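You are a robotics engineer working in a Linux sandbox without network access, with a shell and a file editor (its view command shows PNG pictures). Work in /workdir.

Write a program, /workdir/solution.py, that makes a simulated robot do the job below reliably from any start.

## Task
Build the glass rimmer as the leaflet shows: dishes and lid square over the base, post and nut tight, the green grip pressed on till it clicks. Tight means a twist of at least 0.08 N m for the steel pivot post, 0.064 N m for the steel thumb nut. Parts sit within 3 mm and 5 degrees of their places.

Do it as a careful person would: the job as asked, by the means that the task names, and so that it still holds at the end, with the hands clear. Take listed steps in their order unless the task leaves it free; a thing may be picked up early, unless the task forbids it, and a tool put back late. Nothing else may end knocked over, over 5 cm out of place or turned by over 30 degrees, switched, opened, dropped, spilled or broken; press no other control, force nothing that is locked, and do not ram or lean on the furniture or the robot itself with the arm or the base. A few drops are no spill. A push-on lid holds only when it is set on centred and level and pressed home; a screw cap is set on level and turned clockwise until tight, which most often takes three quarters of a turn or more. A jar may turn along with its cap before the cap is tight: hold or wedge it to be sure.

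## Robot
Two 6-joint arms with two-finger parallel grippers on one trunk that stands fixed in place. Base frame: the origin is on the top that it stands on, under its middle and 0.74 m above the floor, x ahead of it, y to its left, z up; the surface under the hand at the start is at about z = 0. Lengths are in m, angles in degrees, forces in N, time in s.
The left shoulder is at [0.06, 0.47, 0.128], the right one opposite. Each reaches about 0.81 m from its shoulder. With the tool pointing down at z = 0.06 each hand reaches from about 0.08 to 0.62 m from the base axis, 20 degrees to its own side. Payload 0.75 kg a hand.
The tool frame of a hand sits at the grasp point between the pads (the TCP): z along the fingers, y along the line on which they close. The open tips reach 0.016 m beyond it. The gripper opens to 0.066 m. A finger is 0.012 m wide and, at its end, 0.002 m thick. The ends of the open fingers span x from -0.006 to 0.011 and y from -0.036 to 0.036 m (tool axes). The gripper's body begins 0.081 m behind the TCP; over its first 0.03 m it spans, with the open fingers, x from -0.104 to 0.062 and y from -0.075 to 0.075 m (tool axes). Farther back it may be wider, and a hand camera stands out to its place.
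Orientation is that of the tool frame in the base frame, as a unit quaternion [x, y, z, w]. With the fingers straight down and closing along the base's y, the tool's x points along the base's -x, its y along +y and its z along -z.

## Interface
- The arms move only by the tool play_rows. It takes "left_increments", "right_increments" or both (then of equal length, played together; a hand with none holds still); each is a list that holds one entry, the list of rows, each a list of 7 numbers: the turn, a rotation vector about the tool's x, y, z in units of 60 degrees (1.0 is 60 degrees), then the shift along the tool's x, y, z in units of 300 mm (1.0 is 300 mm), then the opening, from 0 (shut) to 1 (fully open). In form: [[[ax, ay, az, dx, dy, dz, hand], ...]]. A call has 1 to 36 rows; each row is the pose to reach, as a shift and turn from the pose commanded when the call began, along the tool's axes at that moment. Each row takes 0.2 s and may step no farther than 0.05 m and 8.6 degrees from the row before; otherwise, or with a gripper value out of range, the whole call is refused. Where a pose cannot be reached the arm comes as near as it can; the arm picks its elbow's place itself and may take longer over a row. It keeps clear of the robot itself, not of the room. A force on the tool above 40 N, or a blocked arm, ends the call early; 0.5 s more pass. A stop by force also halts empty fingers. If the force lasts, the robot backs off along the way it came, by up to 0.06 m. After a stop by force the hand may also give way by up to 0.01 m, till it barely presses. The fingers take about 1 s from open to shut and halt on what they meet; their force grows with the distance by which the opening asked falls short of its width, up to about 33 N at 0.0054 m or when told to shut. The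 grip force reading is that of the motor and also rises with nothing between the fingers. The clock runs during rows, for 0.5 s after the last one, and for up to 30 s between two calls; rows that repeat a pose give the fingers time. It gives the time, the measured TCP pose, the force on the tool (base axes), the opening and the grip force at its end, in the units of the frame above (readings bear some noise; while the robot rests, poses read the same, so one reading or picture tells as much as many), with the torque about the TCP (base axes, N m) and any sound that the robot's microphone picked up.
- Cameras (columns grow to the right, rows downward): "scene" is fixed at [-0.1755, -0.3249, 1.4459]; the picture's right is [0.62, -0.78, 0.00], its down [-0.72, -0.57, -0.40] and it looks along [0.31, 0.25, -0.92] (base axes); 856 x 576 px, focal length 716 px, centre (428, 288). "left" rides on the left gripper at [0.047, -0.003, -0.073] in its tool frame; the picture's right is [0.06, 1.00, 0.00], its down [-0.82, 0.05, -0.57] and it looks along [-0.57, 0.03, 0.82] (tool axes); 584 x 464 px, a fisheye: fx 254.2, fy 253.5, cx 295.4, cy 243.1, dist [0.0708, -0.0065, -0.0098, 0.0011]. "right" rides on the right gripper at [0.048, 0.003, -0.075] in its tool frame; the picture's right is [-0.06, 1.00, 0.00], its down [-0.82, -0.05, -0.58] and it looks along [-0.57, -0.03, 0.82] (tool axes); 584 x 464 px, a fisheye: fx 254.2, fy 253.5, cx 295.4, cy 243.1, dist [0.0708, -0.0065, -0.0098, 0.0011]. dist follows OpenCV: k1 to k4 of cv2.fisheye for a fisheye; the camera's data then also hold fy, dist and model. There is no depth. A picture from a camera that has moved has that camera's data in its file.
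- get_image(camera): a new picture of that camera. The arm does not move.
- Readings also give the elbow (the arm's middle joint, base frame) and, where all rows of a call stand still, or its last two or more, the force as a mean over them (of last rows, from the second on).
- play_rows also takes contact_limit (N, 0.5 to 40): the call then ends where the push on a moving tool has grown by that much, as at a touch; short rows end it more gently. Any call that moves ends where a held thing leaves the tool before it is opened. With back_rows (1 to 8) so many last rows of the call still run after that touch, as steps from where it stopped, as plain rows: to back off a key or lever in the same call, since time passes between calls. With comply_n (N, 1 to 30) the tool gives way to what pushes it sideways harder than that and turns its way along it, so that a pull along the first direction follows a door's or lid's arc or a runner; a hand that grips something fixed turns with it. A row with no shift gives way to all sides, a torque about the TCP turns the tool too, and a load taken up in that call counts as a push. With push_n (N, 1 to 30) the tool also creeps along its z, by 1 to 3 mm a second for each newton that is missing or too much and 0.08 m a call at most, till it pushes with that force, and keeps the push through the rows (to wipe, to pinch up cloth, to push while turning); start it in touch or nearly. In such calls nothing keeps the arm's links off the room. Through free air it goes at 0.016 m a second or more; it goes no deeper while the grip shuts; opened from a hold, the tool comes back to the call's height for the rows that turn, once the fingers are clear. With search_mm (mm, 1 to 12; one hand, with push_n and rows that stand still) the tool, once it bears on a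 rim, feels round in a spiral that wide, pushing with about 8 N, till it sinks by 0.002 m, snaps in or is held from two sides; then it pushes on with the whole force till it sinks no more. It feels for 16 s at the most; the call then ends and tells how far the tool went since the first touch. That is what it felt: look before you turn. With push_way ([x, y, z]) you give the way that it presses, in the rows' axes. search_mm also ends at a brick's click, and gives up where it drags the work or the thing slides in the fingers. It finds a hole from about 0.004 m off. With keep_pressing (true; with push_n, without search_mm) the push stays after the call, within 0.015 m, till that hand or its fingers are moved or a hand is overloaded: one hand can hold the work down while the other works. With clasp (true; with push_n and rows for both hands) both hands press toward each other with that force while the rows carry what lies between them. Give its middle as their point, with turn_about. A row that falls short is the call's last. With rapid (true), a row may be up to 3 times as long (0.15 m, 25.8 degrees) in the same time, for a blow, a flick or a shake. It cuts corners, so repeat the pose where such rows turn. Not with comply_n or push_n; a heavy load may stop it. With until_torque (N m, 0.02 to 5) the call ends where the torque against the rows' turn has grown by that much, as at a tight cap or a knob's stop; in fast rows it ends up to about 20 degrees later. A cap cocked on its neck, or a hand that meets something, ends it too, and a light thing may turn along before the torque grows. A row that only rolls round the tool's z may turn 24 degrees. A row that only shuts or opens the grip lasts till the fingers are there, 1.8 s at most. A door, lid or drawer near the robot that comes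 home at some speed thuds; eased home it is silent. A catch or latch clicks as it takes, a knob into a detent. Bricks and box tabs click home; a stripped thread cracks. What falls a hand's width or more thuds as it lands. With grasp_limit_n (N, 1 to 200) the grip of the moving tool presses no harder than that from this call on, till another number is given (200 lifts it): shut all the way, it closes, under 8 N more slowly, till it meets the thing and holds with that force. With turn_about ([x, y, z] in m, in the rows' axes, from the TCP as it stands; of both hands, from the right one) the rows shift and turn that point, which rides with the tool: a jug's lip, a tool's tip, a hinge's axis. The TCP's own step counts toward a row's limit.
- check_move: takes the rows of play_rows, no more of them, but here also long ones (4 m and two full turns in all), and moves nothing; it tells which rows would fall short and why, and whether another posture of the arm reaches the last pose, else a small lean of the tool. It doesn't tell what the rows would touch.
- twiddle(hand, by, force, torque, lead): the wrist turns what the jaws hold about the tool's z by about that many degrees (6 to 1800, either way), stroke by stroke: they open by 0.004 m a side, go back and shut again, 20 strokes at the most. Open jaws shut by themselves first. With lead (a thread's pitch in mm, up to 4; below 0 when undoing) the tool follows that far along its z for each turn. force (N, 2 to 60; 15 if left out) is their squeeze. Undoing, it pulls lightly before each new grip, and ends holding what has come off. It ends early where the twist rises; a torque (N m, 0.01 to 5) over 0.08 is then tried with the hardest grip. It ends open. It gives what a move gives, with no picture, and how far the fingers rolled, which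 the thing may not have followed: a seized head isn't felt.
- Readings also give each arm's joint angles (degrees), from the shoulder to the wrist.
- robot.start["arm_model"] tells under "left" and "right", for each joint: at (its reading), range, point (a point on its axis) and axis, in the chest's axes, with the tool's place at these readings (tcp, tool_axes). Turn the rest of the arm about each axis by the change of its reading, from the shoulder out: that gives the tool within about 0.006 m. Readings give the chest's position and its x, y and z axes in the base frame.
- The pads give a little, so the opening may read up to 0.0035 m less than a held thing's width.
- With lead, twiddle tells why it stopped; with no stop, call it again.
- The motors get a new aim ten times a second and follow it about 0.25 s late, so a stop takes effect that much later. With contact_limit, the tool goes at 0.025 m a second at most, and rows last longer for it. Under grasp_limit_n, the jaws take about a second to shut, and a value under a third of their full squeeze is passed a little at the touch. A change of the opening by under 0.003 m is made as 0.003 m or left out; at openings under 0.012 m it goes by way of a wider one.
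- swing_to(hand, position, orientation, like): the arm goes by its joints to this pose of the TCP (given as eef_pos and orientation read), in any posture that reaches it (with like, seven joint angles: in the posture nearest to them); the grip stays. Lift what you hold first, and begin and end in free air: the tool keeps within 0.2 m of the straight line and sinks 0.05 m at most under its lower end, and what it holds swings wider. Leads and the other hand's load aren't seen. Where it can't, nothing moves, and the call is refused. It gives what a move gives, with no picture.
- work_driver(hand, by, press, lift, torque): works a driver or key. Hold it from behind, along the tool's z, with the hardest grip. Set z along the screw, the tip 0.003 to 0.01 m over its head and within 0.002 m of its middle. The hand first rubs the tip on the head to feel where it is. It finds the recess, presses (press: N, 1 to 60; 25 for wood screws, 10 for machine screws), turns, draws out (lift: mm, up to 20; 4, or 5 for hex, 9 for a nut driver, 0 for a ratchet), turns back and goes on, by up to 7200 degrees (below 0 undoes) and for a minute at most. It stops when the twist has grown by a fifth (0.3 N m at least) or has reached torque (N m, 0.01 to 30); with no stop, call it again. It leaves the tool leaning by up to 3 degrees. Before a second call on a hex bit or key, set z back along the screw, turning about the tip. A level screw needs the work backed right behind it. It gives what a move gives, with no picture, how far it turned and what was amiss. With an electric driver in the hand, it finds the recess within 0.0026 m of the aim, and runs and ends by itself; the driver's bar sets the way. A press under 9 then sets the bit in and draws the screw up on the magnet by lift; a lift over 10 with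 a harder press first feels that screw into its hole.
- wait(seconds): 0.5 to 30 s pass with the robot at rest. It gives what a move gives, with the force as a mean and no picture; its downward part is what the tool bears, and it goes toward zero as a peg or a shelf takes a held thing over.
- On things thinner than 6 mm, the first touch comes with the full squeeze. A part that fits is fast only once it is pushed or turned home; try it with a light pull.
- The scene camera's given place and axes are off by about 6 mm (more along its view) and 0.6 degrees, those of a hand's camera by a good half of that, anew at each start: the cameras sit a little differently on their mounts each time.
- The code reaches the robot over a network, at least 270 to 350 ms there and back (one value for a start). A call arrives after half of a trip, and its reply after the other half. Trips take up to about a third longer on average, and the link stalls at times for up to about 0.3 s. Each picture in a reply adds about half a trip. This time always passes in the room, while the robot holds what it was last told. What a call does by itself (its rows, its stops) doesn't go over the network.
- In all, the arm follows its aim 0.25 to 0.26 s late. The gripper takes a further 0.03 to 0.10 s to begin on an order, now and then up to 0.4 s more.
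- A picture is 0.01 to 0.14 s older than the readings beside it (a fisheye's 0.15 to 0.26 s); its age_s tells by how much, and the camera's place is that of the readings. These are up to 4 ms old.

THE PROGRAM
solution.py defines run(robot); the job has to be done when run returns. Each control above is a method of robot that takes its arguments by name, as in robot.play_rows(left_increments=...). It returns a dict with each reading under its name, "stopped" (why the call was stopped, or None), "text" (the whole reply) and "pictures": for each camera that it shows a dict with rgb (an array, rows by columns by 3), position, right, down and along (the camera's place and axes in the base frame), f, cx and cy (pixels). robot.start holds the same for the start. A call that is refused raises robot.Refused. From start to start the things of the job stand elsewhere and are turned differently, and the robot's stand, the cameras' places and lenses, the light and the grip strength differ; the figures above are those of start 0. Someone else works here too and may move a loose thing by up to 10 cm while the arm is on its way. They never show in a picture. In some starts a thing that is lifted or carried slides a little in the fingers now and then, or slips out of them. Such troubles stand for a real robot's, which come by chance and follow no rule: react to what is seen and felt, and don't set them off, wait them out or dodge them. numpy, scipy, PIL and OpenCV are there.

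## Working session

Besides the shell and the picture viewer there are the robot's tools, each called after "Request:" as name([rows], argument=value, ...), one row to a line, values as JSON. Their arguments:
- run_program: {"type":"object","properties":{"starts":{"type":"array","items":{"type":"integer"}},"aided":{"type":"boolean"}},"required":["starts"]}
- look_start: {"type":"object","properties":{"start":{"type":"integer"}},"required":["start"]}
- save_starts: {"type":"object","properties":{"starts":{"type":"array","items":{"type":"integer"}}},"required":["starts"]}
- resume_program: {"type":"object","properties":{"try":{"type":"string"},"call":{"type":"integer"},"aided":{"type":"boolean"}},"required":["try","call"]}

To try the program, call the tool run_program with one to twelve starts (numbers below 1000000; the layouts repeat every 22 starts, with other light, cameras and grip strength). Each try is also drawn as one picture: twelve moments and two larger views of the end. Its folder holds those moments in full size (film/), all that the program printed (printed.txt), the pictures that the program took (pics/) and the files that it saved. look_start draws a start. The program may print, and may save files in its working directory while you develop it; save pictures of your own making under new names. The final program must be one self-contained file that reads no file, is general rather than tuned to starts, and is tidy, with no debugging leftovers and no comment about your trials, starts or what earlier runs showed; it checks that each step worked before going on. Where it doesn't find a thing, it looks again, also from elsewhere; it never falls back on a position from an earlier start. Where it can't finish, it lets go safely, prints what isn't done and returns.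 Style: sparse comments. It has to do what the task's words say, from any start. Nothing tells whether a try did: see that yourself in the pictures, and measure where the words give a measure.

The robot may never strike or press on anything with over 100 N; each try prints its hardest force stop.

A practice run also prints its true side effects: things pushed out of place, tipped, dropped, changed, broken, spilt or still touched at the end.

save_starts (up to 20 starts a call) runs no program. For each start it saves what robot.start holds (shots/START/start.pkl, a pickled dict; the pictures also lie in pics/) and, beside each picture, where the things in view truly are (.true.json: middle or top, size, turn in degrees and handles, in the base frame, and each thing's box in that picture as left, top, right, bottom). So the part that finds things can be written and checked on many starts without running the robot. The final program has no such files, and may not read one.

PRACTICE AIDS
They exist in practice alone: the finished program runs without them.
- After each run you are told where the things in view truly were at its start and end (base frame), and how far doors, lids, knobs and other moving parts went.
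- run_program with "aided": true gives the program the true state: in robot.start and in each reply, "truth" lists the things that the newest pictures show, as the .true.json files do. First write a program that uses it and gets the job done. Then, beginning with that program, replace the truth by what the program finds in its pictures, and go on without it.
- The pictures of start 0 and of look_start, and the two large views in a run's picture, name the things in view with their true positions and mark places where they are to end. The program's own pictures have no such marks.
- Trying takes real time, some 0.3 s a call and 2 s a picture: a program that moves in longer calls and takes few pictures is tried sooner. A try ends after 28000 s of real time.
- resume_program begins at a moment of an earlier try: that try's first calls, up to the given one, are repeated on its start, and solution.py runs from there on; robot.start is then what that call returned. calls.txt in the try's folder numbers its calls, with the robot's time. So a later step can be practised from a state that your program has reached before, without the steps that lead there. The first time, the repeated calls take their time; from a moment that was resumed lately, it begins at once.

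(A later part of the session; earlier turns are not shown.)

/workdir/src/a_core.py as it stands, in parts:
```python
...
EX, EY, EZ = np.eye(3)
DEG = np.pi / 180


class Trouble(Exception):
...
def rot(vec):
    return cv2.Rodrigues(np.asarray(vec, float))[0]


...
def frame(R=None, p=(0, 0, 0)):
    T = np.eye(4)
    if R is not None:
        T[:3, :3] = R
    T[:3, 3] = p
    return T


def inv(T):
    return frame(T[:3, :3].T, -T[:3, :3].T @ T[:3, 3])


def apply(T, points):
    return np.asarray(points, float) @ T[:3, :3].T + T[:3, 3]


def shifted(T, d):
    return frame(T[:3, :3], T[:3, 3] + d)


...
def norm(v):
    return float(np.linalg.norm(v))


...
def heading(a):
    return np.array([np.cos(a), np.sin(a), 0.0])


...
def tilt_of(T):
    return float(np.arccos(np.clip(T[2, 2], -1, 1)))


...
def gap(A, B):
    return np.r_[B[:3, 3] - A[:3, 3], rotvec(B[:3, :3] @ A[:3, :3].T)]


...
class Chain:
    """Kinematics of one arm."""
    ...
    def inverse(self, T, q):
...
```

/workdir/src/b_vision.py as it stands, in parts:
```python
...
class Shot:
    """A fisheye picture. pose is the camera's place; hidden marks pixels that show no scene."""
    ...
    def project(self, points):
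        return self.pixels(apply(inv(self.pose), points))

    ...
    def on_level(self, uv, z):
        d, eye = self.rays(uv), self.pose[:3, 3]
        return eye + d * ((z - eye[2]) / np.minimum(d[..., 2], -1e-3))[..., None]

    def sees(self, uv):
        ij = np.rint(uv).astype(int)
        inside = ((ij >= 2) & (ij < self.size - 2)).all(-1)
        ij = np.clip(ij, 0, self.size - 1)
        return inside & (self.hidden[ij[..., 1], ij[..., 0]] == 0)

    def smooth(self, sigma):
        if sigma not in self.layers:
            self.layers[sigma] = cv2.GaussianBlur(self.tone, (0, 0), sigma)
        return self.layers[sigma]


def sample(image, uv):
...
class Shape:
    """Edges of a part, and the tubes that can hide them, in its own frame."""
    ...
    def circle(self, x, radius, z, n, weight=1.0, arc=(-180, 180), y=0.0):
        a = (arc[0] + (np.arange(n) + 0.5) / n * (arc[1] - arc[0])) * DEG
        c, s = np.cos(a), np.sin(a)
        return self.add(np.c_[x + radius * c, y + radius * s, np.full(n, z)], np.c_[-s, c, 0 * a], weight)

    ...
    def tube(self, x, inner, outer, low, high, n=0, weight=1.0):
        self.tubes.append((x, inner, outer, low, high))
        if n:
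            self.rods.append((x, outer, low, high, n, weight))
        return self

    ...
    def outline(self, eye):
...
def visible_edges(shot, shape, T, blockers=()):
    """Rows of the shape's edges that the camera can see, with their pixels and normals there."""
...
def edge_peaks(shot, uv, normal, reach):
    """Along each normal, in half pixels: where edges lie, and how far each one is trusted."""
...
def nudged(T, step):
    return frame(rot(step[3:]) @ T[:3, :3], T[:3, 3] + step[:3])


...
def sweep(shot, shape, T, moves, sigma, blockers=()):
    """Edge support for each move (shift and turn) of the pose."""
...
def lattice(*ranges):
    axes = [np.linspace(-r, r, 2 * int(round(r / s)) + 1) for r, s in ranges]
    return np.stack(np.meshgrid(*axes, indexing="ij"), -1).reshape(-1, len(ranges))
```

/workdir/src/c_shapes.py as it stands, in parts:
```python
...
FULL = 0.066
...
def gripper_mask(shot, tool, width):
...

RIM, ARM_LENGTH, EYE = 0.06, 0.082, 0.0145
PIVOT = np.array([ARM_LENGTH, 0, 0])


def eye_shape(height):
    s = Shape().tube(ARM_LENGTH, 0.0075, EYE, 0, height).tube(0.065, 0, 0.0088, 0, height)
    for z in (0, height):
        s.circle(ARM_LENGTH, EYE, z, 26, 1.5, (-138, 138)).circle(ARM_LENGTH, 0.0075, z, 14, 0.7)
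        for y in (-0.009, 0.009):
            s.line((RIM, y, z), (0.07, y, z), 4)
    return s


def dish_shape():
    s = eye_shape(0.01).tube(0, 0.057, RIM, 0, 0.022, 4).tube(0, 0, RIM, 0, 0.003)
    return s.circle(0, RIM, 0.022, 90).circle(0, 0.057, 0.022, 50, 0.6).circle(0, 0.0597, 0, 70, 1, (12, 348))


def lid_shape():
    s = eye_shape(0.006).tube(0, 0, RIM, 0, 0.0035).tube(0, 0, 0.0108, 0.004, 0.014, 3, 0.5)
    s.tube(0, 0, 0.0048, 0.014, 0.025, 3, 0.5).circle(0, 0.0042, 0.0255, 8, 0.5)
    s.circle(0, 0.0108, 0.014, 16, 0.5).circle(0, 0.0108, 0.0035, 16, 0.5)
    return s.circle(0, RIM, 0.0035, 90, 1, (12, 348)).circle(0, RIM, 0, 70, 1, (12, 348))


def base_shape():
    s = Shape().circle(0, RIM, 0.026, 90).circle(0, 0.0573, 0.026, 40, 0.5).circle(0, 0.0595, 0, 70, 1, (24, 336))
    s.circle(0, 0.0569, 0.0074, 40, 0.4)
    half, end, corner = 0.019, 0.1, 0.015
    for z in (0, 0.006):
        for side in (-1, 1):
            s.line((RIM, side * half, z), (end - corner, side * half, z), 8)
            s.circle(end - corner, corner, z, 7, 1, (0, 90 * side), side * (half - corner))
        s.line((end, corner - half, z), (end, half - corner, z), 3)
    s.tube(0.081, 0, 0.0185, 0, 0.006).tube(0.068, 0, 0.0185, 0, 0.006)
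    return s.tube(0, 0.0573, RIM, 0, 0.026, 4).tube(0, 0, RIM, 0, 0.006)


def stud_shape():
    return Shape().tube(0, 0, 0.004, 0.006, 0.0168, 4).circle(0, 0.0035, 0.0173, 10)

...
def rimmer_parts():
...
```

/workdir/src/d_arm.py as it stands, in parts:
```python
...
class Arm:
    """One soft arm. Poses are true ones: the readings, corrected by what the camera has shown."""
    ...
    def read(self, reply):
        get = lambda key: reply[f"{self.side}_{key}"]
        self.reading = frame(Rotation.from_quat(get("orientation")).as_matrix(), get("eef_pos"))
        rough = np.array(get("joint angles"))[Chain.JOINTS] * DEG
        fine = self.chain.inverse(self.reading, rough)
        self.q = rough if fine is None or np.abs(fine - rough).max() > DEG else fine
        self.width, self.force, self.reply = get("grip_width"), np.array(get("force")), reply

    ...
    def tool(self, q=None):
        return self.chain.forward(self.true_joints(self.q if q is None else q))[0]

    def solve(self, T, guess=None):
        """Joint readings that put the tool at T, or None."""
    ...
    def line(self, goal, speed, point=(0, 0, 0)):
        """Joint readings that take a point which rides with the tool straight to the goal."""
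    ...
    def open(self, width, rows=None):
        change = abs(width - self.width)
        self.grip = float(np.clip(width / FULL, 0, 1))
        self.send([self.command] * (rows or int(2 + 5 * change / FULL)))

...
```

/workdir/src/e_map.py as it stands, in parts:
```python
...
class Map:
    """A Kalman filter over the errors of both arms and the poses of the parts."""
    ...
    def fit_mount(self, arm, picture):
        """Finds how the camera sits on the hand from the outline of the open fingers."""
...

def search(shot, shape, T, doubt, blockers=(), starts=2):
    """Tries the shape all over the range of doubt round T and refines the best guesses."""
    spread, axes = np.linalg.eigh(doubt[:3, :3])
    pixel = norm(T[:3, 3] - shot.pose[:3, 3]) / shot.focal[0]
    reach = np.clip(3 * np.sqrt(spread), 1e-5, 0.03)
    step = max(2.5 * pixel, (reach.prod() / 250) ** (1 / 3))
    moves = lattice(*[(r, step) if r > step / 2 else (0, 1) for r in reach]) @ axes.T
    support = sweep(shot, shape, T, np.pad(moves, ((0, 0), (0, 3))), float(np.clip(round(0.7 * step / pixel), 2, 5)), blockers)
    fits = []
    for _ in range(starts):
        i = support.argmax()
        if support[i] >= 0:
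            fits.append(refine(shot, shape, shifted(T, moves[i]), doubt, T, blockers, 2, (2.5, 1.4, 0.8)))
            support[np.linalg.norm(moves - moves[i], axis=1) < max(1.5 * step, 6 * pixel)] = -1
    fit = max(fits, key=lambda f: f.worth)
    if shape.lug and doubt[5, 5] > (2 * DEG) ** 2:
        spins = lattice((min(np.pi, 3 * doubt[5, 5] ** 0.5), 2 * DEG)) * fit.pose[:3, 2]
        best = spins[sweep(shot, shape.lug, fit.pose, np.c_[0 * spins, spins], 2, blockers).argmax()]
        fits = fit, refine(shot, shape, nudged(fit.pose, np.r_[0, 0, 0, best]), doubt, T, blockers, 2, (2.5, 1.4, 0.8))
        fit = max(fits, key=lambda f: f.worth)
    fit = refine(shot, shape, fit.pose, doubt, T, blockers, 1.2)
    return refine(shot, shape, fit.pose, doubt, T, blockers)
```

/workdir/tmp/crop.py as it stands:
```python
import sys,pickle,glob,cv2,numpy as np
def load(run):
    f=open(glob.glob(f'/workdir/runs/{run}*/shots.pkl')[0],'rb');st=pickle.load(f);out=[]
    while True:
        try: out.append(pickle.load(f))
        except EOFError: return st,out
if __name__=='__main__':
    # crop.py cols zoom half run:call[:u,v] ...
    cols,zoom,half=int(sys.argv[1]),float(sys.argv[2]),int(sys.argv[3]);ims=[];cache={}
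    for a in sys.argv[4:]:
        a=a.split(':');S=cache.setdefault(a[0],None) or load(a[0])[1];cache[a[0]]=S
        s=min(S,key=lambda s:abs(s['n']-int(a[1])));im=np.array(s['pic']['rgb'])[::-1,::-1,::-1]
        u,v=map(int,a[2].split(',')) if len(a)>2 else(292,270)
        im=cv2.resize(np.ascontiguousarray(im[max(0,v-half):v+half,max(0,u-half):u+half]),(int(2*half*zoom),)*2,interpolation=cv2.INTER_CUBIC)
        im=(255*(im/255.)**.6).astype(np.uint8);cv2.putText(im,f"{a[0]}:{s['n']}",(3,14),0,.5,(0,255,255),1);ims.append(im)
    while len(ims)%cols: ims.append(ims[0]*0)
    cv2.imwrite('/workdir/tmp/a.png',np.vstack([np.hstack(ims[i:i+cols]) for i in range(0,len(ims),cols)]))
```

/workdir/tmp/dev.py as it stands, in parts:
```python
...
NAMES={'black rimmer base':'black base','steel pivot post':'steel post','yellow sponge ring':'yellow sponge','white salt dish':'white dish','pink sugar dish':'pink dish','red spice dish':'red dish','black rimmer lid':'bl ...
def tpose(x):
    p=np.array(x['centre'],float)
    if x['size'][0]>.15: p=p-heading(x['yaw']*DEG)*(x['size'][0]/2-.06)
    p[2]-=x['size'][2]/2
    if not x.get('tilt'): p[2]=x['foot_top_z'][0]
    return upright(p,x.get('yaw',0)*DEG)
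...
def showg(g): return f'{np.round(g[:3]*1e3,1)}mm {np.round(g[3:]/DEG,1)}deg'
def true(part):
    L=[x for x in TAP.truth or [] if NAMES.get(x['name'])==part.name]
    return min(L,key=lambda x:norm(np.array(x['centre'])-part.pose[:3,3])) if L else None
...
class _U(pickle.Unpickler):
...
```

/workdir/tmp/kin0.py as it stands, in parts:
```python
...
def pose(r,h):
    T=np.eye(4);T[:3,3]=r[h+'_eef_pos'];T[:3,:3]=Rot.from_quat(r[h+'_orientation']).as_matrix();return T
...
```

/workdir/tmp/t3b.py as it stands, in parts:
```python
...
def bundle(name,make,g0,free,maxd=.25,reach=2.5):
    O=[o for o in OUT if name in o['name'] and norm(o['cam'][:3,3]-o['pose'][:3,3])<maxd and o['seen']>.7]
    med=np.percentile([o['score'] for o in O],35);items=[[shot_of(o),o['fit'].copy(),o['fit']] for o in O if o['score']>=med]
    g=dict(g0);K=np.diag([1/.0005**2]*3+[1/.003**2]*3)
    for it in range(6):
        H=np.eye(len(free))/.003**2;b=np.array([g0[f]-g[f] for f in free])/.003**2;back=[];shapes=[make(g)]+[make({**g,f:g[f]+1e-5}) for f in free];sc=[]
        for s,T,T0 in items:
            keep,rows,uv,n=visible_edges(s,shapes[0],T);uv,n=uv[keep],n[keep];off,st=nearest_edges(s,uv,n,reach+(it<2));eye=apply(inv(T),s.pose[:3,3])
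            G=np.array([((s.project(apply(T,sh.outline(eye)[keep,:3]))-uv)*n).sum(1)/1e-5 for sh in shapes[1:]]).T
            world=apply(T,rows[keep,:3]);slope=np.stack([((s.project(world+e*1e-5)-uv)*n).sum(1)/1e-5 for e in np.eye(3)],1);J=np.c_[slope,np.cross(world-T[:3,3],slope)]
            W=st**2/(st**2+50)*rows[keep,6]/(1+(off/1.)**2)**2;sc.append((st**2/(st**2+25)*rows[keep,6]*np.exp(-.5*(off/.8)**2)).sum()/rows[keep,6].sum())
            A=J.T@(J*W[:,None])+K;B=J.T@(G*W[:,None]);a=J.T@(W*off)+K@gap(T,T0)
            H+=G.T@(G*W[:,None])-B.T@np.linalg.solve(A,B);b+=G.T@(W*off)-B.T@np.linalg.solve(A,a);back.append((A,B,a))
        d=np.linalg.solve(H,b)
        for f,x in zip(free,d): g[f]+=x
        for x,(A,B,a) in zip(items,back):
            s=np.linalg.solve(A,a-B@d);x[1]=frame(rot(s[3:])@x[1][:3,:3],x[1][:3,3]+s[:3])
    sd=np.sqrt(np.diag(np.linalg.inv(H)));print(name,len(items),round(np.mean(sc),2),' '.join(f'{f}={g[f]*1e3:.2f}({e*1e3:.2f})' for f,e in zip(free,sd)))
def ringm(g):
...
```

View /workdir/tmp/a.png

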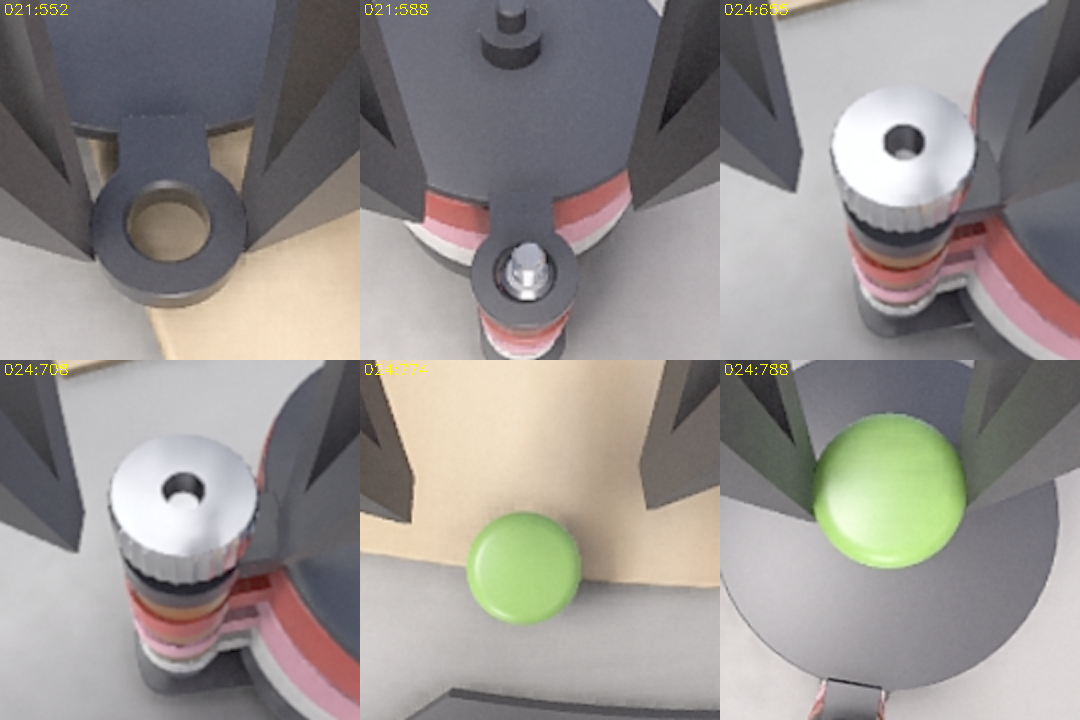

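```bash
cd /workdir && cat > tmp/lib.py <<'EOF'
import glob,sys,pickle,json,time,os
sys.path.insert(0,'/workdir/tmp')
from crop import load
for _f in sorted(glob.glob('/workdir/src/[a-y]*.py'))+['/workdir/tmp/dev.py']: exec(compile(open(_f).read(),_f,'exec'))
def unpickle(path):
    return _U(io.BytesIO(zlib.decompress(open(path,'rb').read()))).load()[1]
def shot_with(arm,pic,width):
    shot=Shot(pic);q=arm.chain.inverse(shot.pose@inv(arm.nominal),arm.q);arm.q=q;shot.pose=arm.tool()@arm.mount;shot.hidden=gripper_mask(shot,arm.tool(),width);shot.arm=arm
    return shot
EOF
cat > tmp/g1.py <<'EOF'
exec(open('/workdir/tmp/lib.py').read());exec(open('/workdir/tmp/job0.py').read())
J=unpickle('runs/021_start12/ck_placed_588.pkl');parts={p.name:p for p in rimmer_parts()}
OBS=[]
for run in('019','020','021','024'):
    for s in load(run)[1]:
        arm=J.left if s['side']=='left' else J.right
        arm.q=np.array(s['last'][s['side']+'_joint angles'])[Chain.JOINTS]*DEG
        shot=shot_with(arm,s['pic'],s['last'][s['side']+'_grip_width']);th=[x for x in s['truth'] if x['name'] in NAMES]
        for x in th:
            p=parts[NAMES[x['name']]];T=tpose(x)
            if x['tilt']>2 or norm(T[:3,3]-shot.pose[:3,3])>(.2 if p.radius>.05 else .15): continue
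            bl=[(parts[NAMES[y['name']]].shape,tpose(y)) for y in th if y is not x and tpose(y)[2,3]>T[2,3]+.003]
            f=search(shot,p.shape,T,np.diag([.003]*3+[.012]*3)**2,bl)
            if f.score>.45 and f.seen>.4: OBS.append(dict(run=run,n=s['n'],name=p.name,pic=s['pic'],cam=shot.pose,hidden=shot.hidden,true=T,fit=f.pose,score=f.score,bl=[(NAMES[y['name']],tpose(y)) for y in th if y is not x and tpose(y)[2,3]>T[2,3]+.003]))
pickle.dump(OBS,open('tmp/obs.pkl','wb'))
for n in parts:
    O=[o for o in OBS if o['name']==n]
    if O: print(n,len(O),np.mean([o['score'] for o in O]).round(2),showg(np.median([gap(o['true'],o['fit']) for o in O],0)))
EOF
time python tmp/g1.py
```

```text
steel post 8 0.57 [ 1.5 -0.2 -0.2]mm [0.  0.1 0. ]deg
yellow sponge 4 0.61 [-4.7 -4.1 -0.7]mm [-0.9 -0.1  0. ]deg
white dish 9 0.6 [2.9 0.4 1.5]mm [-0.1 -1.1 -0.3]deg
brass spacer 73 0.56 [-3.  -0.4 -1.2]mm [ 0.  -0.1  0. ]deg
pink dish 20 0.57 [ 1.1 -0.2  0.8]mm [ 0.2 -0.   0.4]deg
red dish 18 0.58 [ 1.  -0.6 -0.4]mm [ 0.5 -0.4  0.4]deg
black lid 69 0.65 [ 1.1 -0.6  1.3]mm [-0.3  0.1  0.3]deg
steel nut 55 0.64 [ 1.  -0.7 -0. ]mm [ 0.  -0.1 -0. ]deg
green grip 12 0.75 [ 2.  -1.6 -1.2]mm [ 0.  0. -0.]deg
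real	0m25.181s
user	0m24.590s
sys	0m1.407s
```

```bash
cd /workdir && cat > tmp/g2.py <<'EOF'
exec(open('/workdir/tmp/lib.py').read())
OBS=pickle.load(open('tmp/obs.pkl','rb'));parts={p.name:p for p in rimmer_parts()}
def shot_of(o):
    s=Shot(o['pic']);s.pose=o['cam'];s.hidden=o['hidden'];return s
def bundle(name,make,g0,free=None,maxd=.3):
    free=free or list(g0)
    items=[[shot_of(o),o['fit'].copy(),o['true'],[(parts[n].shape,T) for n,T in o['bl']]] for o in OBS if name in o['name'] and norm(o['cam'][:3,3]-o['true'][:3,3])<maxd]
    g=dict(g0);K=np.diag([1/.003**2]*3+[1/.008**2]*3)
    for it in range(9):
        H=np.eye(len(free))/.002**2;b=np.array([g0[f]-g[f] for f in free])/.002**2;back=[];shapes=[make(g)]+[make({**g,f:g[f]+1e-5}) for f in free];sc=[]
        for s,T,T0,bl in items:
            keep,rows,uv,n=visible_edges(s,shapes[0],T,bl);uv,n=uv[keep],n[keep];eye=apply(inv(T),s.pose[:3,3])
            place,trust=edge_peaks(s,uv,n,5);blur=2.5 if it<2 else 1.4 if it<4 else .8
            m=trust*np.exp(-.5*(place/blur)**2);k=m.argmax(1);off=place[np.arange(len(k)),k];W=m.max(1)*rows[keep,6];sc.append(W.sum()/rows[keep,6].sum())
            G=np.array([((s.project(apply(T,sh.outline(eye)[keep,:3]))-uv)*n).sum(1)/1e-5 for sh in shapes[1:]]).T
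            world=apply(T,rows[keep,:3]);slope=np.stack([((s.project(world+e*1e-5)-uv)*n).sum(1)/1e-5 for e in np.eye(3)],1);J=np.c_[slope,np.cross(world-T[:3,3],slope)]
            A=J.T@(J*W[:,None])+K;B=J.T@(G*W[:,None]);a=J.T@(W*off)+K@gap(T,T0)
            H+=G.T@(G*W[:,None])-B.T@np.linalg.solve(A,B);b+=G.T@(W*off)-B.T@np.linalg.solve(A,a);back.append((A,B,a))
        d=np.linalg.solve(H,b)
        for f,x in zip(free,d): g[f]+=x
        for x,(A,B,a) in zip(items,back): x[1]=nudged(x[1],np.linalg.solve(A,a-B@d))
    sd=np.sqrt(np.diag(np.linalg.inv(H)));print(name,len(items),round(np.mean(sc),2),' '.join(f'{f}={g[f]*1e3:.2f}({e*1e3:.2f})' for f,e in zip(free,sd)),showg(np.median([gap(x[2],x[1]) for x in items],0)))
def ringm(g):
    s=Shape().circle(0,g['r'],g['zt'],32).circle(0,g['r'],g['zb'],32).tube(0,g['ri'],g['r'],g['zb'],g['zt'],3).circle(0,g['rf'],g['h'],24,.5)
    return s.circle(0,g['ri'],g['zi'],16).circle(0,g['ri'],g['zb'],16,.5).circle(0,g['rfi'],g['h'],16,.5)
bundle('spacer',ringm,dict(r=.013,zt=.0112,zb=.0008,ri=.0075,zi=.0112,rf=.0122,rfi=.0083,h=.012),['zt','zb','ri','zi','rf','rfi'])
bundle('nut',ringm,dict(r=.0147,zt=.016,zb=.001,ri=.004,zi=.0165,rf=.0137,rfi=.0045,h=.017),['zt','zb','ri','zi','rf','rfi'])
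def eye(g):
    s=Shape().tube(g['x'],g['rh'],g['ro'],0,g['z1']).tube(.063,0,.0088,0,g['z1'])
    s.circle(g['x'],g['ro'],g['z1'],26,1.5,(-138,138)).circle(g['x'],g['ro'],g['z0'],26,1.5,(-138,138)).circle(g['x'],g['rh'],g['zh'],14,.7).circle(g['x'],g['rc'],g['z1'],14,.5).circle(g['x'],g['rh'],g['zl'],14,.7)
    for z in(0,g['za']):
        for y in(-1,1): s.line((RIM,y*g['w'],z),(.07,y*g['w'],z),4)
    return s
def dishm(g): return eye(g).tube(0,g['ri'],RIM,0,.022,4).tube(0,0,RIM,0,.003).circle(0,RIM,.022,90).circle(0,g['ri'],.022,50,.6).circle(0,g['rb'],0,70,1,(12,348))
bundle('dish',dishm,dict(x=.082,rh=.0075,ro=.0145,z0=.0005,z1=.01,zh=.0092,zl=.0008,rc=.0083,za=.01,w=.009,ri=.0572,rb=.06))
def lidm(g):
    s=eye(g).tube(0,0,RIM,0,g['h']).tube(0,0,g['br'],g['h'],g['bh'],3,.5).tube(0,0,g['pr'],g['bh'],.025,3,.5)
    s.circle(0,g['br'],g['bh'],16,.5).circle(0,g['br'],g['h'],16,.5).circle(0,g['pr']-.0005,g['ph'],8,.5)
    return s.circle(0,RIM,g['h'],90,1,(12,348)).circle(0,RIM,0,70,1,(12,348))
bundle('lid',lidm,dict(x=.082,rh=.0075,ro=.0145,z0=.0005,z1=.007,zh=.0062,zl=.0008,rc=.0083,za=.007,w=.009,h=.004,br=.011,bh=.015,pr=.005,ph=.026))
def gripm(g): return Shape().circle(0,g['rt'],g['h'],36).circle(0,g['rb'],g['zb'],36).tube(0,0,g['rb'],g['zb'],g['h']).tube(0,0,g['rt'],.013,g['h'])
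bundle('grip',gripm,dict(rt=.0137,h=.018,rb=.0116,zb=0),['rt','h','rb'])
EOF
time python tmp/g2.py; python - <<'EOF'
import json,glob
for x in json.load(open('/workdir/shots/10/pics/000_scene.true.json'))['things']: print(x['name'],x['size'],x['centre'],x.get('tilt'),x.get('foot_top_z'))
EOF
```

```text
spacer 73 0.55 zt=11.47(0.07) zb=0.15(0.11) ri=7.82(0.03) zi=10.17(0.09) rf=12.90(0.03) rfi=8.53(0.04) [-2.7 -0.5 -2.3]mm [ 0.  -0.1  0. ]deg
nut 55 0.68 zt=16.97(0.05) zb=2.99(0.10) ri=4.32(0.02) zi=16.95(0.06) rf=14.68(0.03) rfi=4.32(0.02) [ 1.3  0.6 -2.4]mm [-0.  0.  0.]deg
dish 47 0.61 x=80.78(0.18) rh=7.65(0.04) ro=14.57(0.06) z0=-2.54(0.37) z1=8.51(0.32) zh=7.19(0.33) zl=-0.83(0.38) rc=8.63(0.05) za=1.22(0.48) w=9.97(0.04) ri=57.29(0.06) rb=59.08(0.09) [ 0.8 -0.2  1. ]mm [-0.  -0.1  0.3]deg
lid 69 0.69 x=81.75(0.04) rh=7.59(0.04) ro=14.47(0.03) z0=-4.73(0.14) z1=2.85(0.11) zh=2.01(0.16) zl=-3.87(0.21) rc=8.59(0.05) za=4.48(0.16) w=9.03(0.03) h=0.05(0.04) br=10.78(0.05) bh=11.75(0.14) pr=4.76(0.08) ph=26.83(0.23) [ 0.8 -0.7  4.2]mm [-0.1 -0.3  0. ]deg
grip 12 0.75 rt=13.65(0.30) h=17.97(1.90) rb=11.60(2.00) [ 2.  -1.6 -0.1]mm [ 0.  0. -0.]deg
black rimmer base [0.159, 0.12, 0.026] [0.285, -0.008, 0.013] 0 [0.0, 0.026]
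yellow sponge ring [0.104, 0.104, 0.017] [0.508, -0.421, 0.018] 0 [0.009, 0.026]
white salt dish [0.156, 0.12, 0.022] [0.105, -0.265, 0.011] 0 [0.0, 0.022]
brass spacer [0.026, 0.026, 0.012] [0.291, 0.186, 0.015] 0 [0.009, 0.021]
pink sugar dish [0.156, 0.12, 0.022] [0.418, 0.382, 0.02] 0 [0.009, 0.031]
brass spacer [0.026, 0.026, 0.012] [0.297, 0.264, 0.015] 0 [0.009, 0.021]
red spice dish [0.156, 0.12, 0.022] [0.27, 0.385, 0.02] 0 [0.009, 0.031]
brass spacer [0.026, 0.026, 0.012] [0.238, 0.233, 0.015] 0 [0.009, 0.021]
black rimmer lid [0.156, 0.12, 0.026] [0.469, -0.224, 0.022] 0 [0.009, 0.035]
steel pivot post [0.024, 0.024, 0.107] [0.323, -0.422, 0.062] 0 [0.009, 0.116]
steel thumb nut [0.03, 0.03, 0.017] [0.383, 0.221, 0.018] 0 [0.009, 0.026]
green lid grip [0.028, 0.028, 0.02] [0.185, -0.453, 0.014] 88 [-0.006, 0.033]
right rimmer board [0.3, 0.31, 0.021] [0.361, -0.327, 0.011] 0 [0.0, 0.021]
left rimmer board [0.3, 0.31, 0.009] [0.348, 0.328, 0.005] 0 [0.0, 0.009]
rimmer leaflet [0.42, 0.193, 0.265] [0.616, 0.383, 0.133] 0 [0.0, 0.265]
real	0m7.108s
user	0m6.441s
sys	0m0.864s
```

```bash
cd /workdir && cat > tmp/c2.py <<'EOF'
exec(open('/workdir/tmp/lib.py').read())
ims=[]
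for run,name,cnt in(('011_start16','steel thumb nut',4),('012_start10','green lid grip',4),('012_start0','brass spacer',4),('012_start13','steel pivot post',4)):
    st,LOG,B=pickle.load(open(f'runs/{run}/log.pkl','rb'));c=[]
    for l in LOG:
        shot=Shot(l['pic'])
        for x in l['truth'] or []:
            if x['name']==name and (x['tilt']>10 or 'post' in name):
                uv=shot.project(np.array(x['centre']));d=norm(np.array(x['centre'])-shot.pose[:3,3])
                if 50<uv[0]<530 and 50<uv[1]<410: c.append((d,uv,shot,l['tag']))
    c.sort(key=lambda a:a[0]);print(run,len(LOG),[(round(a[0],2),a[3]) for a in c[:6]])
    for d,uv,shot,tag in (c+c)[:cnt]:
        r=max(30,(.06 if 'post' in name else .032)*254/d);M=np.array([[130/r,0,130-uv[0]*130/r],[0,130/r,130-uv[1]*130/r]])
        ims.append(cv2.warpAffine(shot.rgb[...,::-1],M,(260,260),flags=cv2.INTER_CUBIC)[::-1,::-1])
cv2.imwrite('tmp/a.png',np.vstack([np.hstack(ims[i:i+4]) for i in range(0,16,4)]))
EOF
python tmp/c2.py
```

```text
011_start16 27 [(0.14, 'brass spacer'), (0.14, 'steel thumb nut'), (0.17, 'steel thumb nut'), (0.17, 'brass spacer'), (0.18, 'brass spacer'), (0.19, 'steel thumb nut')]
012_start10 26 [(0.26, 'steel pivot post'), (0.26, 'steel pivot post'), (0.27, 'steel pivot post'), (0.33, 'survey'), (0.34, 'survey'), (0.38, 'survey')]
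012_start0 27 [(0.14, 'brass spacer'), (0.14, 'steel thumb nut'), (0.14, 'brass spacer'), (0.17, 'steel thumb nut'), (0.18, 'brass spacer'), (0.18, 'steel thumb nut')]
012_start13 27 [(0.18, 'steel pivot post'), (0.18, 'green lid grip'), (0.18, 'steel pivot post'), (0.19, 'steel pivot post'), (0.19, 'steel pivot post'), (0.2, 'steel pivot post')]
```

View /workdir/tmp/a.png

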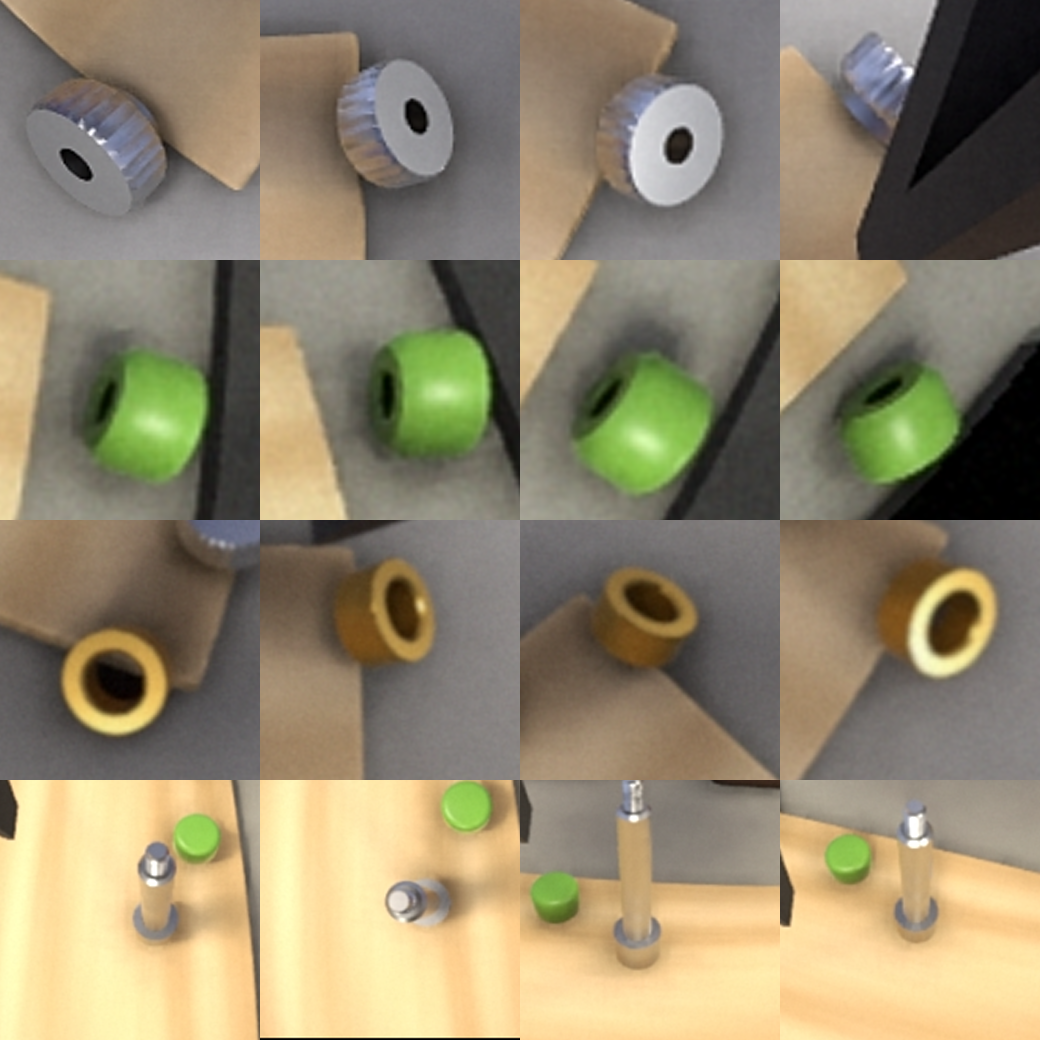

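```bash
cd /workdir && cp -r src tmp/src_ctx3 && python - <<'EOF'
s=open('src/c_shapes.py').read()
i=s.index('RIM, ARM_LENGTH')
s=s[:i]+'''RIM, ARM_LENGTH, EYE = 0.06, 0.082, 0.0145
PIVOT = np.array([ARM_LENGTH, 0, 0])


def ring_shape(x, radius, height, arc=180, rods=0):
    """A ring that fits the post. Its bore is chamfered."""
    s = Shape().tube(x, 0.0076, radius, 0.001, height - 0.001, rods).tube(x, 0.0086, radius, 0, height)
    for z, inward in ((0, 0.001), (height, -0.001)):
        s.circle(x, radius, z + 0.2 * inward, 28, 1.3, (-arc, arc))
        s.circle(x, 0.0076, z + inward, 14, 0.6).circle(x, 0.0086, z, 14, 0.6)
    return s


def eye_shape(height):
    s = ring_shape(ARM_LENGTH, EYE, height, 138).tube(0.065, 0, 0.0088, 0, height)
    for z in (0, height):
        for y in (-0.009, 0.009):
            s.line((RIM, y, z), (0.07, y, z), 4)
    return s


def dish_shape():
    s = eye_shape(0.01).tube(0, 0.057, RIM, 0, 0.022, 4).tube(0, 0, RIM, 0, 0.003)
    return s.circle(0, RIM, 0.022, 90).circle(0, 0.0572, 0.022, 50, 0.6).circle(0, 0.0596, 0, 70, 1, (12, 348))


def lid_shape():
    s = eye_shape(0.007).tube(0, 0, RIM, 0, 0.004).tube(0, 0, 0.0108, 0.004, 0.016, 3, 0.5)
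    s.tube(0, 0, 0.0048, 0.016, 0.025, 3, 0.5).circle(0, 0.0042, 0.026, 8, 0.5)
    s.circle(0, 0.0108, 0.016, 16, 0.5).circle(0, 0.0108, 0.004, 16, 0.5)
    return s.circle(0, RIM, 0.004, 90, 1, (12, 348)).circle(0, RIM, 0.0003, 70, 1, (12, 348))


def base_shape():
    s = Shape().circle(0, RIM, 0.026, 90).circle(0, 0.0573, 0.026, 40, 0.5).circle(0, 0.0595, 0, 70, 1, (24, 336))
    s.circle(0, 0.0569, 0.0074, 40, 0.4)
    half, end, corner = 0.019, 0.1, 0.015
    for z in (0, 0.006):
        for side in (-1, 1):
            s.line((RIM, side * half, z), (end - corner, side * half, z), 8)
            s.circle(end - corner, corner, z, 7, 1, (0, 90 * side), side * (half - corner))
        s.line((end, corner - half, z), (end, half - corner, z), 3)
    s.tube(0.081, 0, 0.0185, 0, 0.006).tube(0.068, 0, 0.0185, 0, 0.006)
    s.tube(ARM_LENGTH, 0, 0.004, 0.006, 0.0168, 4).circle(ARM_LENGTH, 0.0035, 0.0173, 10)
    return s.tube(0, 0.0573, RIM, 0, 0.026, 4).tube(0, 0, RIM, 0, 0.006)


def post_shape():
    s = Shape().tube(0, 0, 0.012, 0, 0.0197, 4, 0.5).circle(0, 0.0119, 0, 20, 0.5).circle(0, 0.0119, 0.0197, 30)
    s.tube(0, 0, 0.0069, 0.02, 0.0922, 14, 0.6).circle(0, 0.0069, 0.02, 12).circle(0, 0.0069, 0.0922, 20)
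    return s.tube(0, 0, 0.004, 0.093, 0.106, 4).circle(0, 0.0036, 0.1067, 12)


def sponge_shape():
    s = Shape().tube(0, 0.026, 0.052, 0, 0.017, 3).circle(0, 0.052, 0.017, 70).circle(0, 0.0518, 0, 70)
    return s.circle(0, 0.026, 0.017, 35).circle(0, 0.026, 0, 35, 0.5)


def nut_shape():
    s = Shape().tube(0, 0.0043, 0.0147, 0.0035, 0.017, 3, 0.6).tube(0, 0.0043, 0.011, 0, 0.0035)
    s.circle(0, 0.0147, 0.017, 36).circle(0, 0.0147, 0.0035, 36, 0.6).circle(0, 0.011, 0, 20, 0.5)
    return s.circle(0, 0.0043, 0.017, 18).circle(0, 0.0043, 0, 18)


def grip_shape():
    s = Shape().tube(0, 0, 0.0137, 0.006, 0.018, 4).tube(0, 0, 0.011, 0, 0.006)
    s.circle(0, 0.0137, 0.018, 36).circle(0, 0.0137, 0.006, 36, 0.7)
    return s.circle(0, 0.011, 0, 24).circle(0, 0.0048, 0, 14)


# Ranges of log(red / green), log(green / blue) and brightness against the surroundings.
COLOURS = {"black": ((-0.2, 0.2), (-0.4, 0.2), (0, 1.15)), "white": ((-0.15, 0.15), (-0.2, 0.2), (0.8, 9)),
           "pink": ((0.25, 0.72), (-0.45, 0.08), (0.4, 9)), "red": ((0.68, 3), (-0.4, 0.5), (0.1, 9)),
           "yellow": ((-0.1, 0.25), (0.27, 3), (0.4, 9)), "green": ((-3, -0.1), (0.25, 3), (0.1, 9)),
           "brass": ((0.08, 0.7), (0.2, 3), (0.1, 9)), "steel": ((-0.2, 0.2), (-0.35, 0.22), (0.2, 9))}


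class Part:
    """A part's measures and what is known of its place. Its frame lies at the middle of its underside."""

    def __init__(self, name, shape, radius, height, core, seat):
        self.name, self.shape, self.radius, self.height, self.seat = name, shape, radius, height, seat
        self.colour, self.kind = name.split()
        self.core = Shape().circle(0, *core, 24).edges[:, :3]
        self.eyed, self.small = self.kind in ("base", "dish", "lid"), radius < 0.03
        self.pose = self.hold = None
        self.fitted = False
        if self.eyed:
            shape.lug = Shape()
            shape.lug.edges = shape.edges[(shape.edges[:, 0] > RIM + 0.002) & (shape.edges[:, 2] > 0.001)]


def rimmer_parts():
    """The parts in the leaflet's order, each with the height at which it sits in the end."""
    dish = lambda colour, seat: Part(f"{colour} dish", dish_shape(), RIM, 0.022, (0.04, 0.002), seat)
    spacer = lambda seat: Part("brass spacer", ring_shape(0, 0.013, 0.012, rods=3), 0.013, 0.012, (0.0103, 0.007), seat)
    return [Part("black base", base_shape(), RIM, 0.026, (0.04, 0.004), 0),
            Part("steel post", post_shape(), 0.012, 0.107, (0.0095, 0.019), 0.0075),
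            Part("yellow sponge", sponge_shape(), 0.052, 0.017, (0.039, 0.01), 0.006),
            dish("white", 0.026), spacer(0.036), dish("pink", 0.048), spacer(0.058), dish("red", 0.07), spacer(0.08),
            Part("black lid", lid_shape(), RIM, 0.004, (0.04, 0.002), 0.092),
            Part("steel nut", nut_shape(), 0.0147, 0.017, (0.009, 0.015), 0.101),
            Part("green grip", grip_shape(), 0.0137, 0.02, (0.008, 0.01), 0.108)]
'''
open('src/c_shapes.py','w').write(s)
s=open('src/e_map.py').read()
i=s.index('def search(')
open('src/e_map.py','w').write(s[:i].rstrip()+'\n')
open('src/f_find.py','w').write('\n\n# ---------------------------------------------------------------- finding parts in a picture\n\n'+s[i:]+'''

def doubts(across, up, tilt, turn):
    return np.diag([across, across, up, tilt, tilt, turn]) ** 2


def has_colour(shot, part, T):
    uv = shot.project(apply(T, part.core))
    uv = uv[shot.sees(uv)]
    if len(uv) < 6:
        return False
    r, g, b = np.median(sample(shot.rgb, uv), axis=0) + 4.0
    usual = np.median(shot.rgb[::8, ::8].mean(2)[shot.hidden[::8, ::8] == 0]) + 4
    values = np.log(r / g), np.log(g / b), (r + g + b) / 3 / usual
    return all(low <= v <= high for v, (low, high) in zip(values, COLOURS[part.colour]))


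def round_spots(shot, z, radii, step, blur, least, most):
    """Pixels at the middles of round outlines of these radii, seen as from straight above level z."""
    eye = shot.pose[:3, 3]
    reach = 1.3 * (eye[2] - z) + radii[-1]
    x, y = (np.arange(max(low, c - reach), min(high, c + reach), step) for c, (low, high) in zip(eye, AREA))
    if min(len(x), len(y)) < 20:
        return []
    uv = shot.project(np.stack(np.broadcast_arrays(x[:, None], y[None], z), -1))
    flat, seen = sample(shot.smooth(0.6), uv), cv2.erode(shot.sees(uv).astype(np.float32), np.ones((3, 3)))
    slope = cv2.Sobel(flat, -1, 0, 1, scale=0.25) + 1j * cv2.Sobel(flat, -1, 1, 0, scale=0.25)
    field = (slope ** 2).sum(2)
    field *= seen / (np.abs(field) + 80)
    n = int((radii[-1] + 2 * blur) / step)
    offset = np.arange(-n, n + 1)[:, None] + 1j * np.arange(-n, n + 1)
    gather = lambda image, kernel: cv2.filter2D(image.astype(np.float32), -1, kernel.astype(np.float32), borderType=0)
    best = np.zeros(seen.shape, np.float32)
    for radius in radii:
        ring = np.exp(-0.5 * ((np.abs(offset) * step - radius) / blur) ** 2)
        ring /= ring.sum()
        twice = ring * np.exp(2j * np.angle(offset))
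        along = gather(field.real, twice.real) + gather(field.imag, twice.imag)
        best = np.maximum(best, along / np.maximum(gather(seen, ring), 0.75))
    peaks = (best > least) & (best == ndimage.maximum_filter(best, int(1.2 * radii[0] / step)))
    return list(uv[peaks][np.argsort(-best[peaks])][:most])


def postures(part):
    """The ways in which a part may lie: flat, leaning on something, on its side or on its head."""
    leans = [] if not part.small else [(90, 24)] if part.kind == "post" else [(28, 8), (52, 10), (88, 12)]
    leans += [(180, 1)] * (part.kind in ("nut", "grip"))
    return [np.eye(3)] + [rot(heading(2 * np.pi * k / n) * tilt * DEG) for tilt, n in leans for k in range(n)]


def recognise(shot, part, uv, ground, blockers=()):
    """The best fit of the part with its middle at about that pixel, or None."""
    middle = 0.018 if part.kind == "post" else part.height * (0.5 if part.small else 1)
    trials = []
    for R in postures(part):
        lift = middle * abs(R[2, 2]) + 0.9 * part.radius * norm(R[:2, 2])
        T = frame(R, shot.on_level(uv, ground * (0.4 + 0.6 * abs(R[2, 2])) + lift) - R[:, 2] * middle)
        moves = np.pad(lattice((0.005, 0.0017), (0.005, 0.0017)), ((0, 0), (0, 4)))
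        support = sweep(shot, part.shape, T, moves, 1.5, blockers)
        trials.append((support.max(), shifted(T, moves[support.argmax(), :3])))
    fits = []
    for _, T in trials[:1] + sorted(trials[1:], key=lambda t: -t[0])[:3]:
        if has_colour(shot, part, T):
            flat = tilt_of(T) < DEG
            tilt = (2.5 if part.small else 3) * DEG if flat else 9 * DEG
            fit = search(shot, part.shape, T, doubts(0.003, 0.005, tilt, 2 if part.eyed else tilt), blockers, 1)
            fit.worth += 0.04 * flat
            fits.append(fit)
    fits = [f for f in fits if f.seen > 0.6 and has_colour(shot, part, f.pose)]
    return max(fits, key=lambda f: f.worth, default=None)
''')
s=open('src/a_core.py').read()
s=s.replace("DEG = np.pi / 180\n","DEG = np.pi / 180\nAREA = (0.0, 0.62), (-0.62, 0.58)\n")
open('src/a_core.py','w').write(s)
EOF
cat > tmp/d1.py <<'EOF'
exec(open('/workdir/tmp/lib.py').read())
kinds={p.name:p for p in rimmer_parts()}
class Rb: pass
RES=[];tt=0;np_=0
for run in sys.argv[2:]:
    st,LOG,B=pickle.load(open(f'runs/{run}/log.pkl','rb'));r=Rb();r.start=st
    arms={h:Arm(r,h) for h in('left','right')};M=Map(list(arms.values()),[])
    for h,a in arms.items(): M.fit_mount(a,st['pictures'][h])
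    for k,l in enumerate(LOG):
        if l['tag']!='survey' and k%3: continue
        a=arms[l['side']];a.q=np.array(l['q']);shot=shot_with(a,l['pic'],l['g'] if l['g']<.1 else FULL);t0=time.time()
        th=[x for x in l['truth'] if x['name'] in NAMES];hit=set()
        for small,spots in((False,round_spots(shot,.026,(.052,.056,.06),.002,.002,.08,8)),(True,round_spots(shot,.02,(.012,.0145),.001,.0015,.08,20))):
            for rank,uv in enumerate(spots):
                for p in kinds.values():
                    if p.small!=small: continue
                    f=recognise(shot,p,uv,0 if p.kind=='base' else .008)
                    if f is None: continue
                    c=apply(f.pose,[0,0,.01 if p.kind=='post' else p.height/2])
                    def cen(x): return apply(tpose(x),[0,0,.01]) if not small or 'post' in x['name'] else np.array(x['centre'])
                    x=min(th,key=lambda x:norm(cen(x)[:2]-c[:2]));d=norm(cen(x)[:2]-c[:2])
                    ok=NAMES[x['name']]==p.name and d<.04
                    RES.append(dict(run=run,k=k,tag=l['tag'],name=p.name,ok=ok,near=NAMES[x['name']],d=d,score=f.score,worth=f.worth,seen=f.seen,tilt=tilt_of(f.pose)/DEG,ttilt=x['tilt'],rank=rank,uv=uv,pose=f.pose,true=x,dist=norm(c-shot.pose[:3,3])))
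        tt+=time.time()-t0;np_+=1
pickle.dump(RES,open(sys.argv[1],'wb'));print(tt/np_,'s per picture',np_)
EOF
(time python tmp/d1.py tmp/dA.pkl 010_start17 011_start16 012_start0 012_start4) 2>&1 | tail -5 & (python tmp/d1.py tmp/dB.pkl 012_start10 012_start13 012_start42 012_start31) 2>&1 | tail -5; wait
```

```text
8.885444119291485 s per picture 53

real	7m53.499s
user	7m49.222s
sys	0m1.140s
8.42253350360053 s per picture 56
```

```bash
cd /workdir && cat > tmp/d2.py <<'EOF'
import pickle,numpy as np,collections
R=pickle.load(open('tmp/dA.pkl','rb'))+pickle.load(open('tmp/dB.pkl','rb'))
for n in sorted({r['name'] for r in R}):
    best={}
    for r in R:
        if r['name']==n and r['ok']:
            k=(r['run'],r['k'],tuple(np.round(r['true']['centre'],2)))
            if k not in best or r['worth']>best[k]['worth']: best[k]=r
    G=list(best.values());B=sorted([r for r in R if r['name']==n and not r['ok']],key=lambda r:-r['score'])
    per=collections.defaultdict(list)
    for r in G:
        if r['tag']=='survey': per[r['run'],tuple(np.round(r['true']['centre'],2))].append(r['score'])
    print(n,'true n',len(G),'pct',np.percentile([r['score'] for r in G],[5,25,50,90]).round(2),'rank',np.percentile([r['rank'] for r in G],[50,90,100]),'per-thing best',len(per),np.sort([max(v) for v in per.values()])[:5].round(2))
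    print('   false',len(B),[(round(r['score'],2),r['near'].split()[-1],int(r['d']*1e3),int(r['tilt'])) for r in B[:9]])
    if G[0]['true']['size'][0]<.05: print('   tilt err',[(int(r['ttilt']),int(r['tilt']),round(r['score'],2),round(r['dist'],2)) for r in G if (abs(r['tilt']-r['ttilt'])>12 and r['score']>.45)][:14])
EOF
python tmp/d2.py | sed 's/np.float64//g; s/[()]//g'
```

```text
black base true n 44 pct [0.4  0.52 0.6  0.68] rank [0. 1. 2.] per-thing best 8 [0.58 0.58 0.62 0.63 0.66]
   false 318 [0.6, 'lid', 14, 3, 0.6, 'lid', 17, 2, 0.58, 'lid', 2, 3, 0.56, 'lid', 11, 2, 0.56, 'lid', 6, 2, 0.55, 'lid', 4, 1, 0.54, 'lid', 12, 2, 0.54, 'lid', 10, 0, 0.54, 'lid', 11, 1]
black lid true n 35 pct [0.36 0.66 0.72 0.75] rank [1. 2. 2.] per-thing best 8 [0.66 0.68 0.72 0.73 0.73]
   false 325 [0.62, 'base', 5, 1, 0.56, 'base', 11, 2, 0.55, 'base', 20, 6, 0.54, 'base', 6, 1, 0.53, 'base', 9, 3, 0.53, 'base', 7, 4, 0.53, 'base', 3, 0, 0.53, 'base', 16, 3, 0.52, 'base', 7, 1]
brass spacer true n 98 pct [0.52 0.62 0.66 0.72] rank [ 1.  4. 18.] per-thing best 24 [0.53 0.54 0.57 0.61 0.65]
   false 429 [0.81, 'lid', 121, 51, 0.8, 'dish', 138, 55, 0.8, 'dish', 138, 55, 0.76, 'dish', 152, 55, 0.75, 'lid', 58, 48, 0.66, 'spacer', 86, 36, 0.66, 'dish', 164, 89, 0.66, 'nut', 123, 83, 0.65, 'dish', 146, 86]
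   tilt err [0, 17, 0.74, 0.26, 0, 30, 0.54, 0.28, 0, 27, 0.68, 0.28, 0, 65, 0.47, 0.26, 0, 34, 0.61, 0.22, 27, 47, 0.62, 0.32]
green grip true n 30 pct [0.54 0.6  0.62 0.67] rank [0.  2.1 4. ] per-thing best 7 [0.61 0.62 0.64 0.65 0.66]
   false 29 [0.63, 'dish', 167, 39, 0.6, 'dish', 176, 51, 0.59, 'dish', 182, 52, 0.59, 'dish', 166, 39, 0.56, 'dish', 158, 50, 0.55, 'dish', 161, 47, 0.55, 'dish', 191, 51, 0.54, 'dish', 194, 52, 0.54, 'dish', 176, 51]
   tilt err [0, 27, 0.66, 0.27, 0, 26, 0.64, 0.24, 0, 18, 0.69, 0.23, 0, 53, 0.53, 0.3, 88, 50, 0.7, 0.33, 88, 30, 0.51, 0.31, 88, 29, 0.61, 0.26, 88, 52, 0.65, 0.25, 0, 22, 0.66, 0.24, 0, 28, 0.68, 0.26, 0, 28, 0.65, 0.37, 0, 25, 0.62, 0.25]
pink dish true n 27 pct [0.48 0.59 0.64 0.73] rank [1.  1.4 3. ] per-thing best 8 [0.58 0.65 0.68 0.68 0.73]
   false 4 [0.41, 'dish', 178, 1, 0.37, 'post', 176, 7, 0.27, 'dish', 50, 1, 0.21, 'dish', 55, 5]
red dish true n 26 pct [0.39 0.53 0.62 0.69] rank [1. 2. 3.] per-thing best 8 [0.52 0.53 0.57 0.62 0.67]
   false 0 []
steel nut true n 37 pct [0.44 0.61 0.67 0.75] rank [ 1.  11.2 19. ] per-thing best 8 [0.58 0.63 0.66 0.67 0.71]
   false 1293 [0.79, 'base', 16, 83, 0.78, 'base', 16, 105, 0.78, 'base', 24, 106, 0.78, 'base', 21, 83, 0.77, 'base', 14, 96, 0.77, 'dish', 74, 85, 0.75, 'base', 31, 96, 0.75, 'base', 15, 96, 0.75, 'base', 9, 95]
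   tilt err [0, 55, 0.71, 0.3, 0, 24, 0.66, 0.27, 0, 21, 0.67, 0.26, 0, 18, 0.77, 0.26, 0, 15, 0.76, 0.25, 0, 22, 0.45, 0.38]
steel post true n 37 pct [0.44 0.52 0.55 0.59] rank [ 4.  7. 12.] per-thing best 8 [0.5  0.55 0.57 0.57 0.59]
   false 1292 [0.69, 'base', 15, 104, 0.68, 'base', 26, 104, 0.67, 'nut', 37, 68, 0.66, 'dish', 36, 85, 0.64, 'spacer', 191, 62, 0.63, 'dish', 59, 89, 0.62, 'base', 37, 106, 0.61, 'base', 39, 117, 0.61, 'post', 128, 63]
   tilt err []
white dish true n 32 pct [0.36 0.47 0.63 0.72] rank [1. 2. 2.] per-thing best 8 [0.47 0.58 0.62 0.67 0.69]
   false 202 [0.43, 'base', 7, 2, 0.42, 'spacer', 21, 6, 0.4, 'dish', 101, 1, 0.4, 'nut', 82, 5, 0.38, 'dish', 140, 3, 0.35, 'spacer', 82, 5, 0.35, 'dish', 164, 4, 0.34, 'dish', 170, 5, 0.33, 'grip', 98, 4]
yellow sponge true n 27 pct [0.6  0.63 0.67 0.7 ] rank [1. 2. 2.] per-thing best 8 [0.6  0.6  0.66 0.67 0.67]
   false 56 [0.31, 'spacer', 24, 1, 0.28, 'spacer', 21, 5, 0.26, 'nut', 67, 2, 0.26, 'nut', 37, 4, 0.25, 'spacer', 20, 8, 0.25, 'nut', 43, 3, 0.23, 'spacer', 38, 2, 0.22, 'dish', 139, 2, 0.2, 'lid', 115, 2]
```

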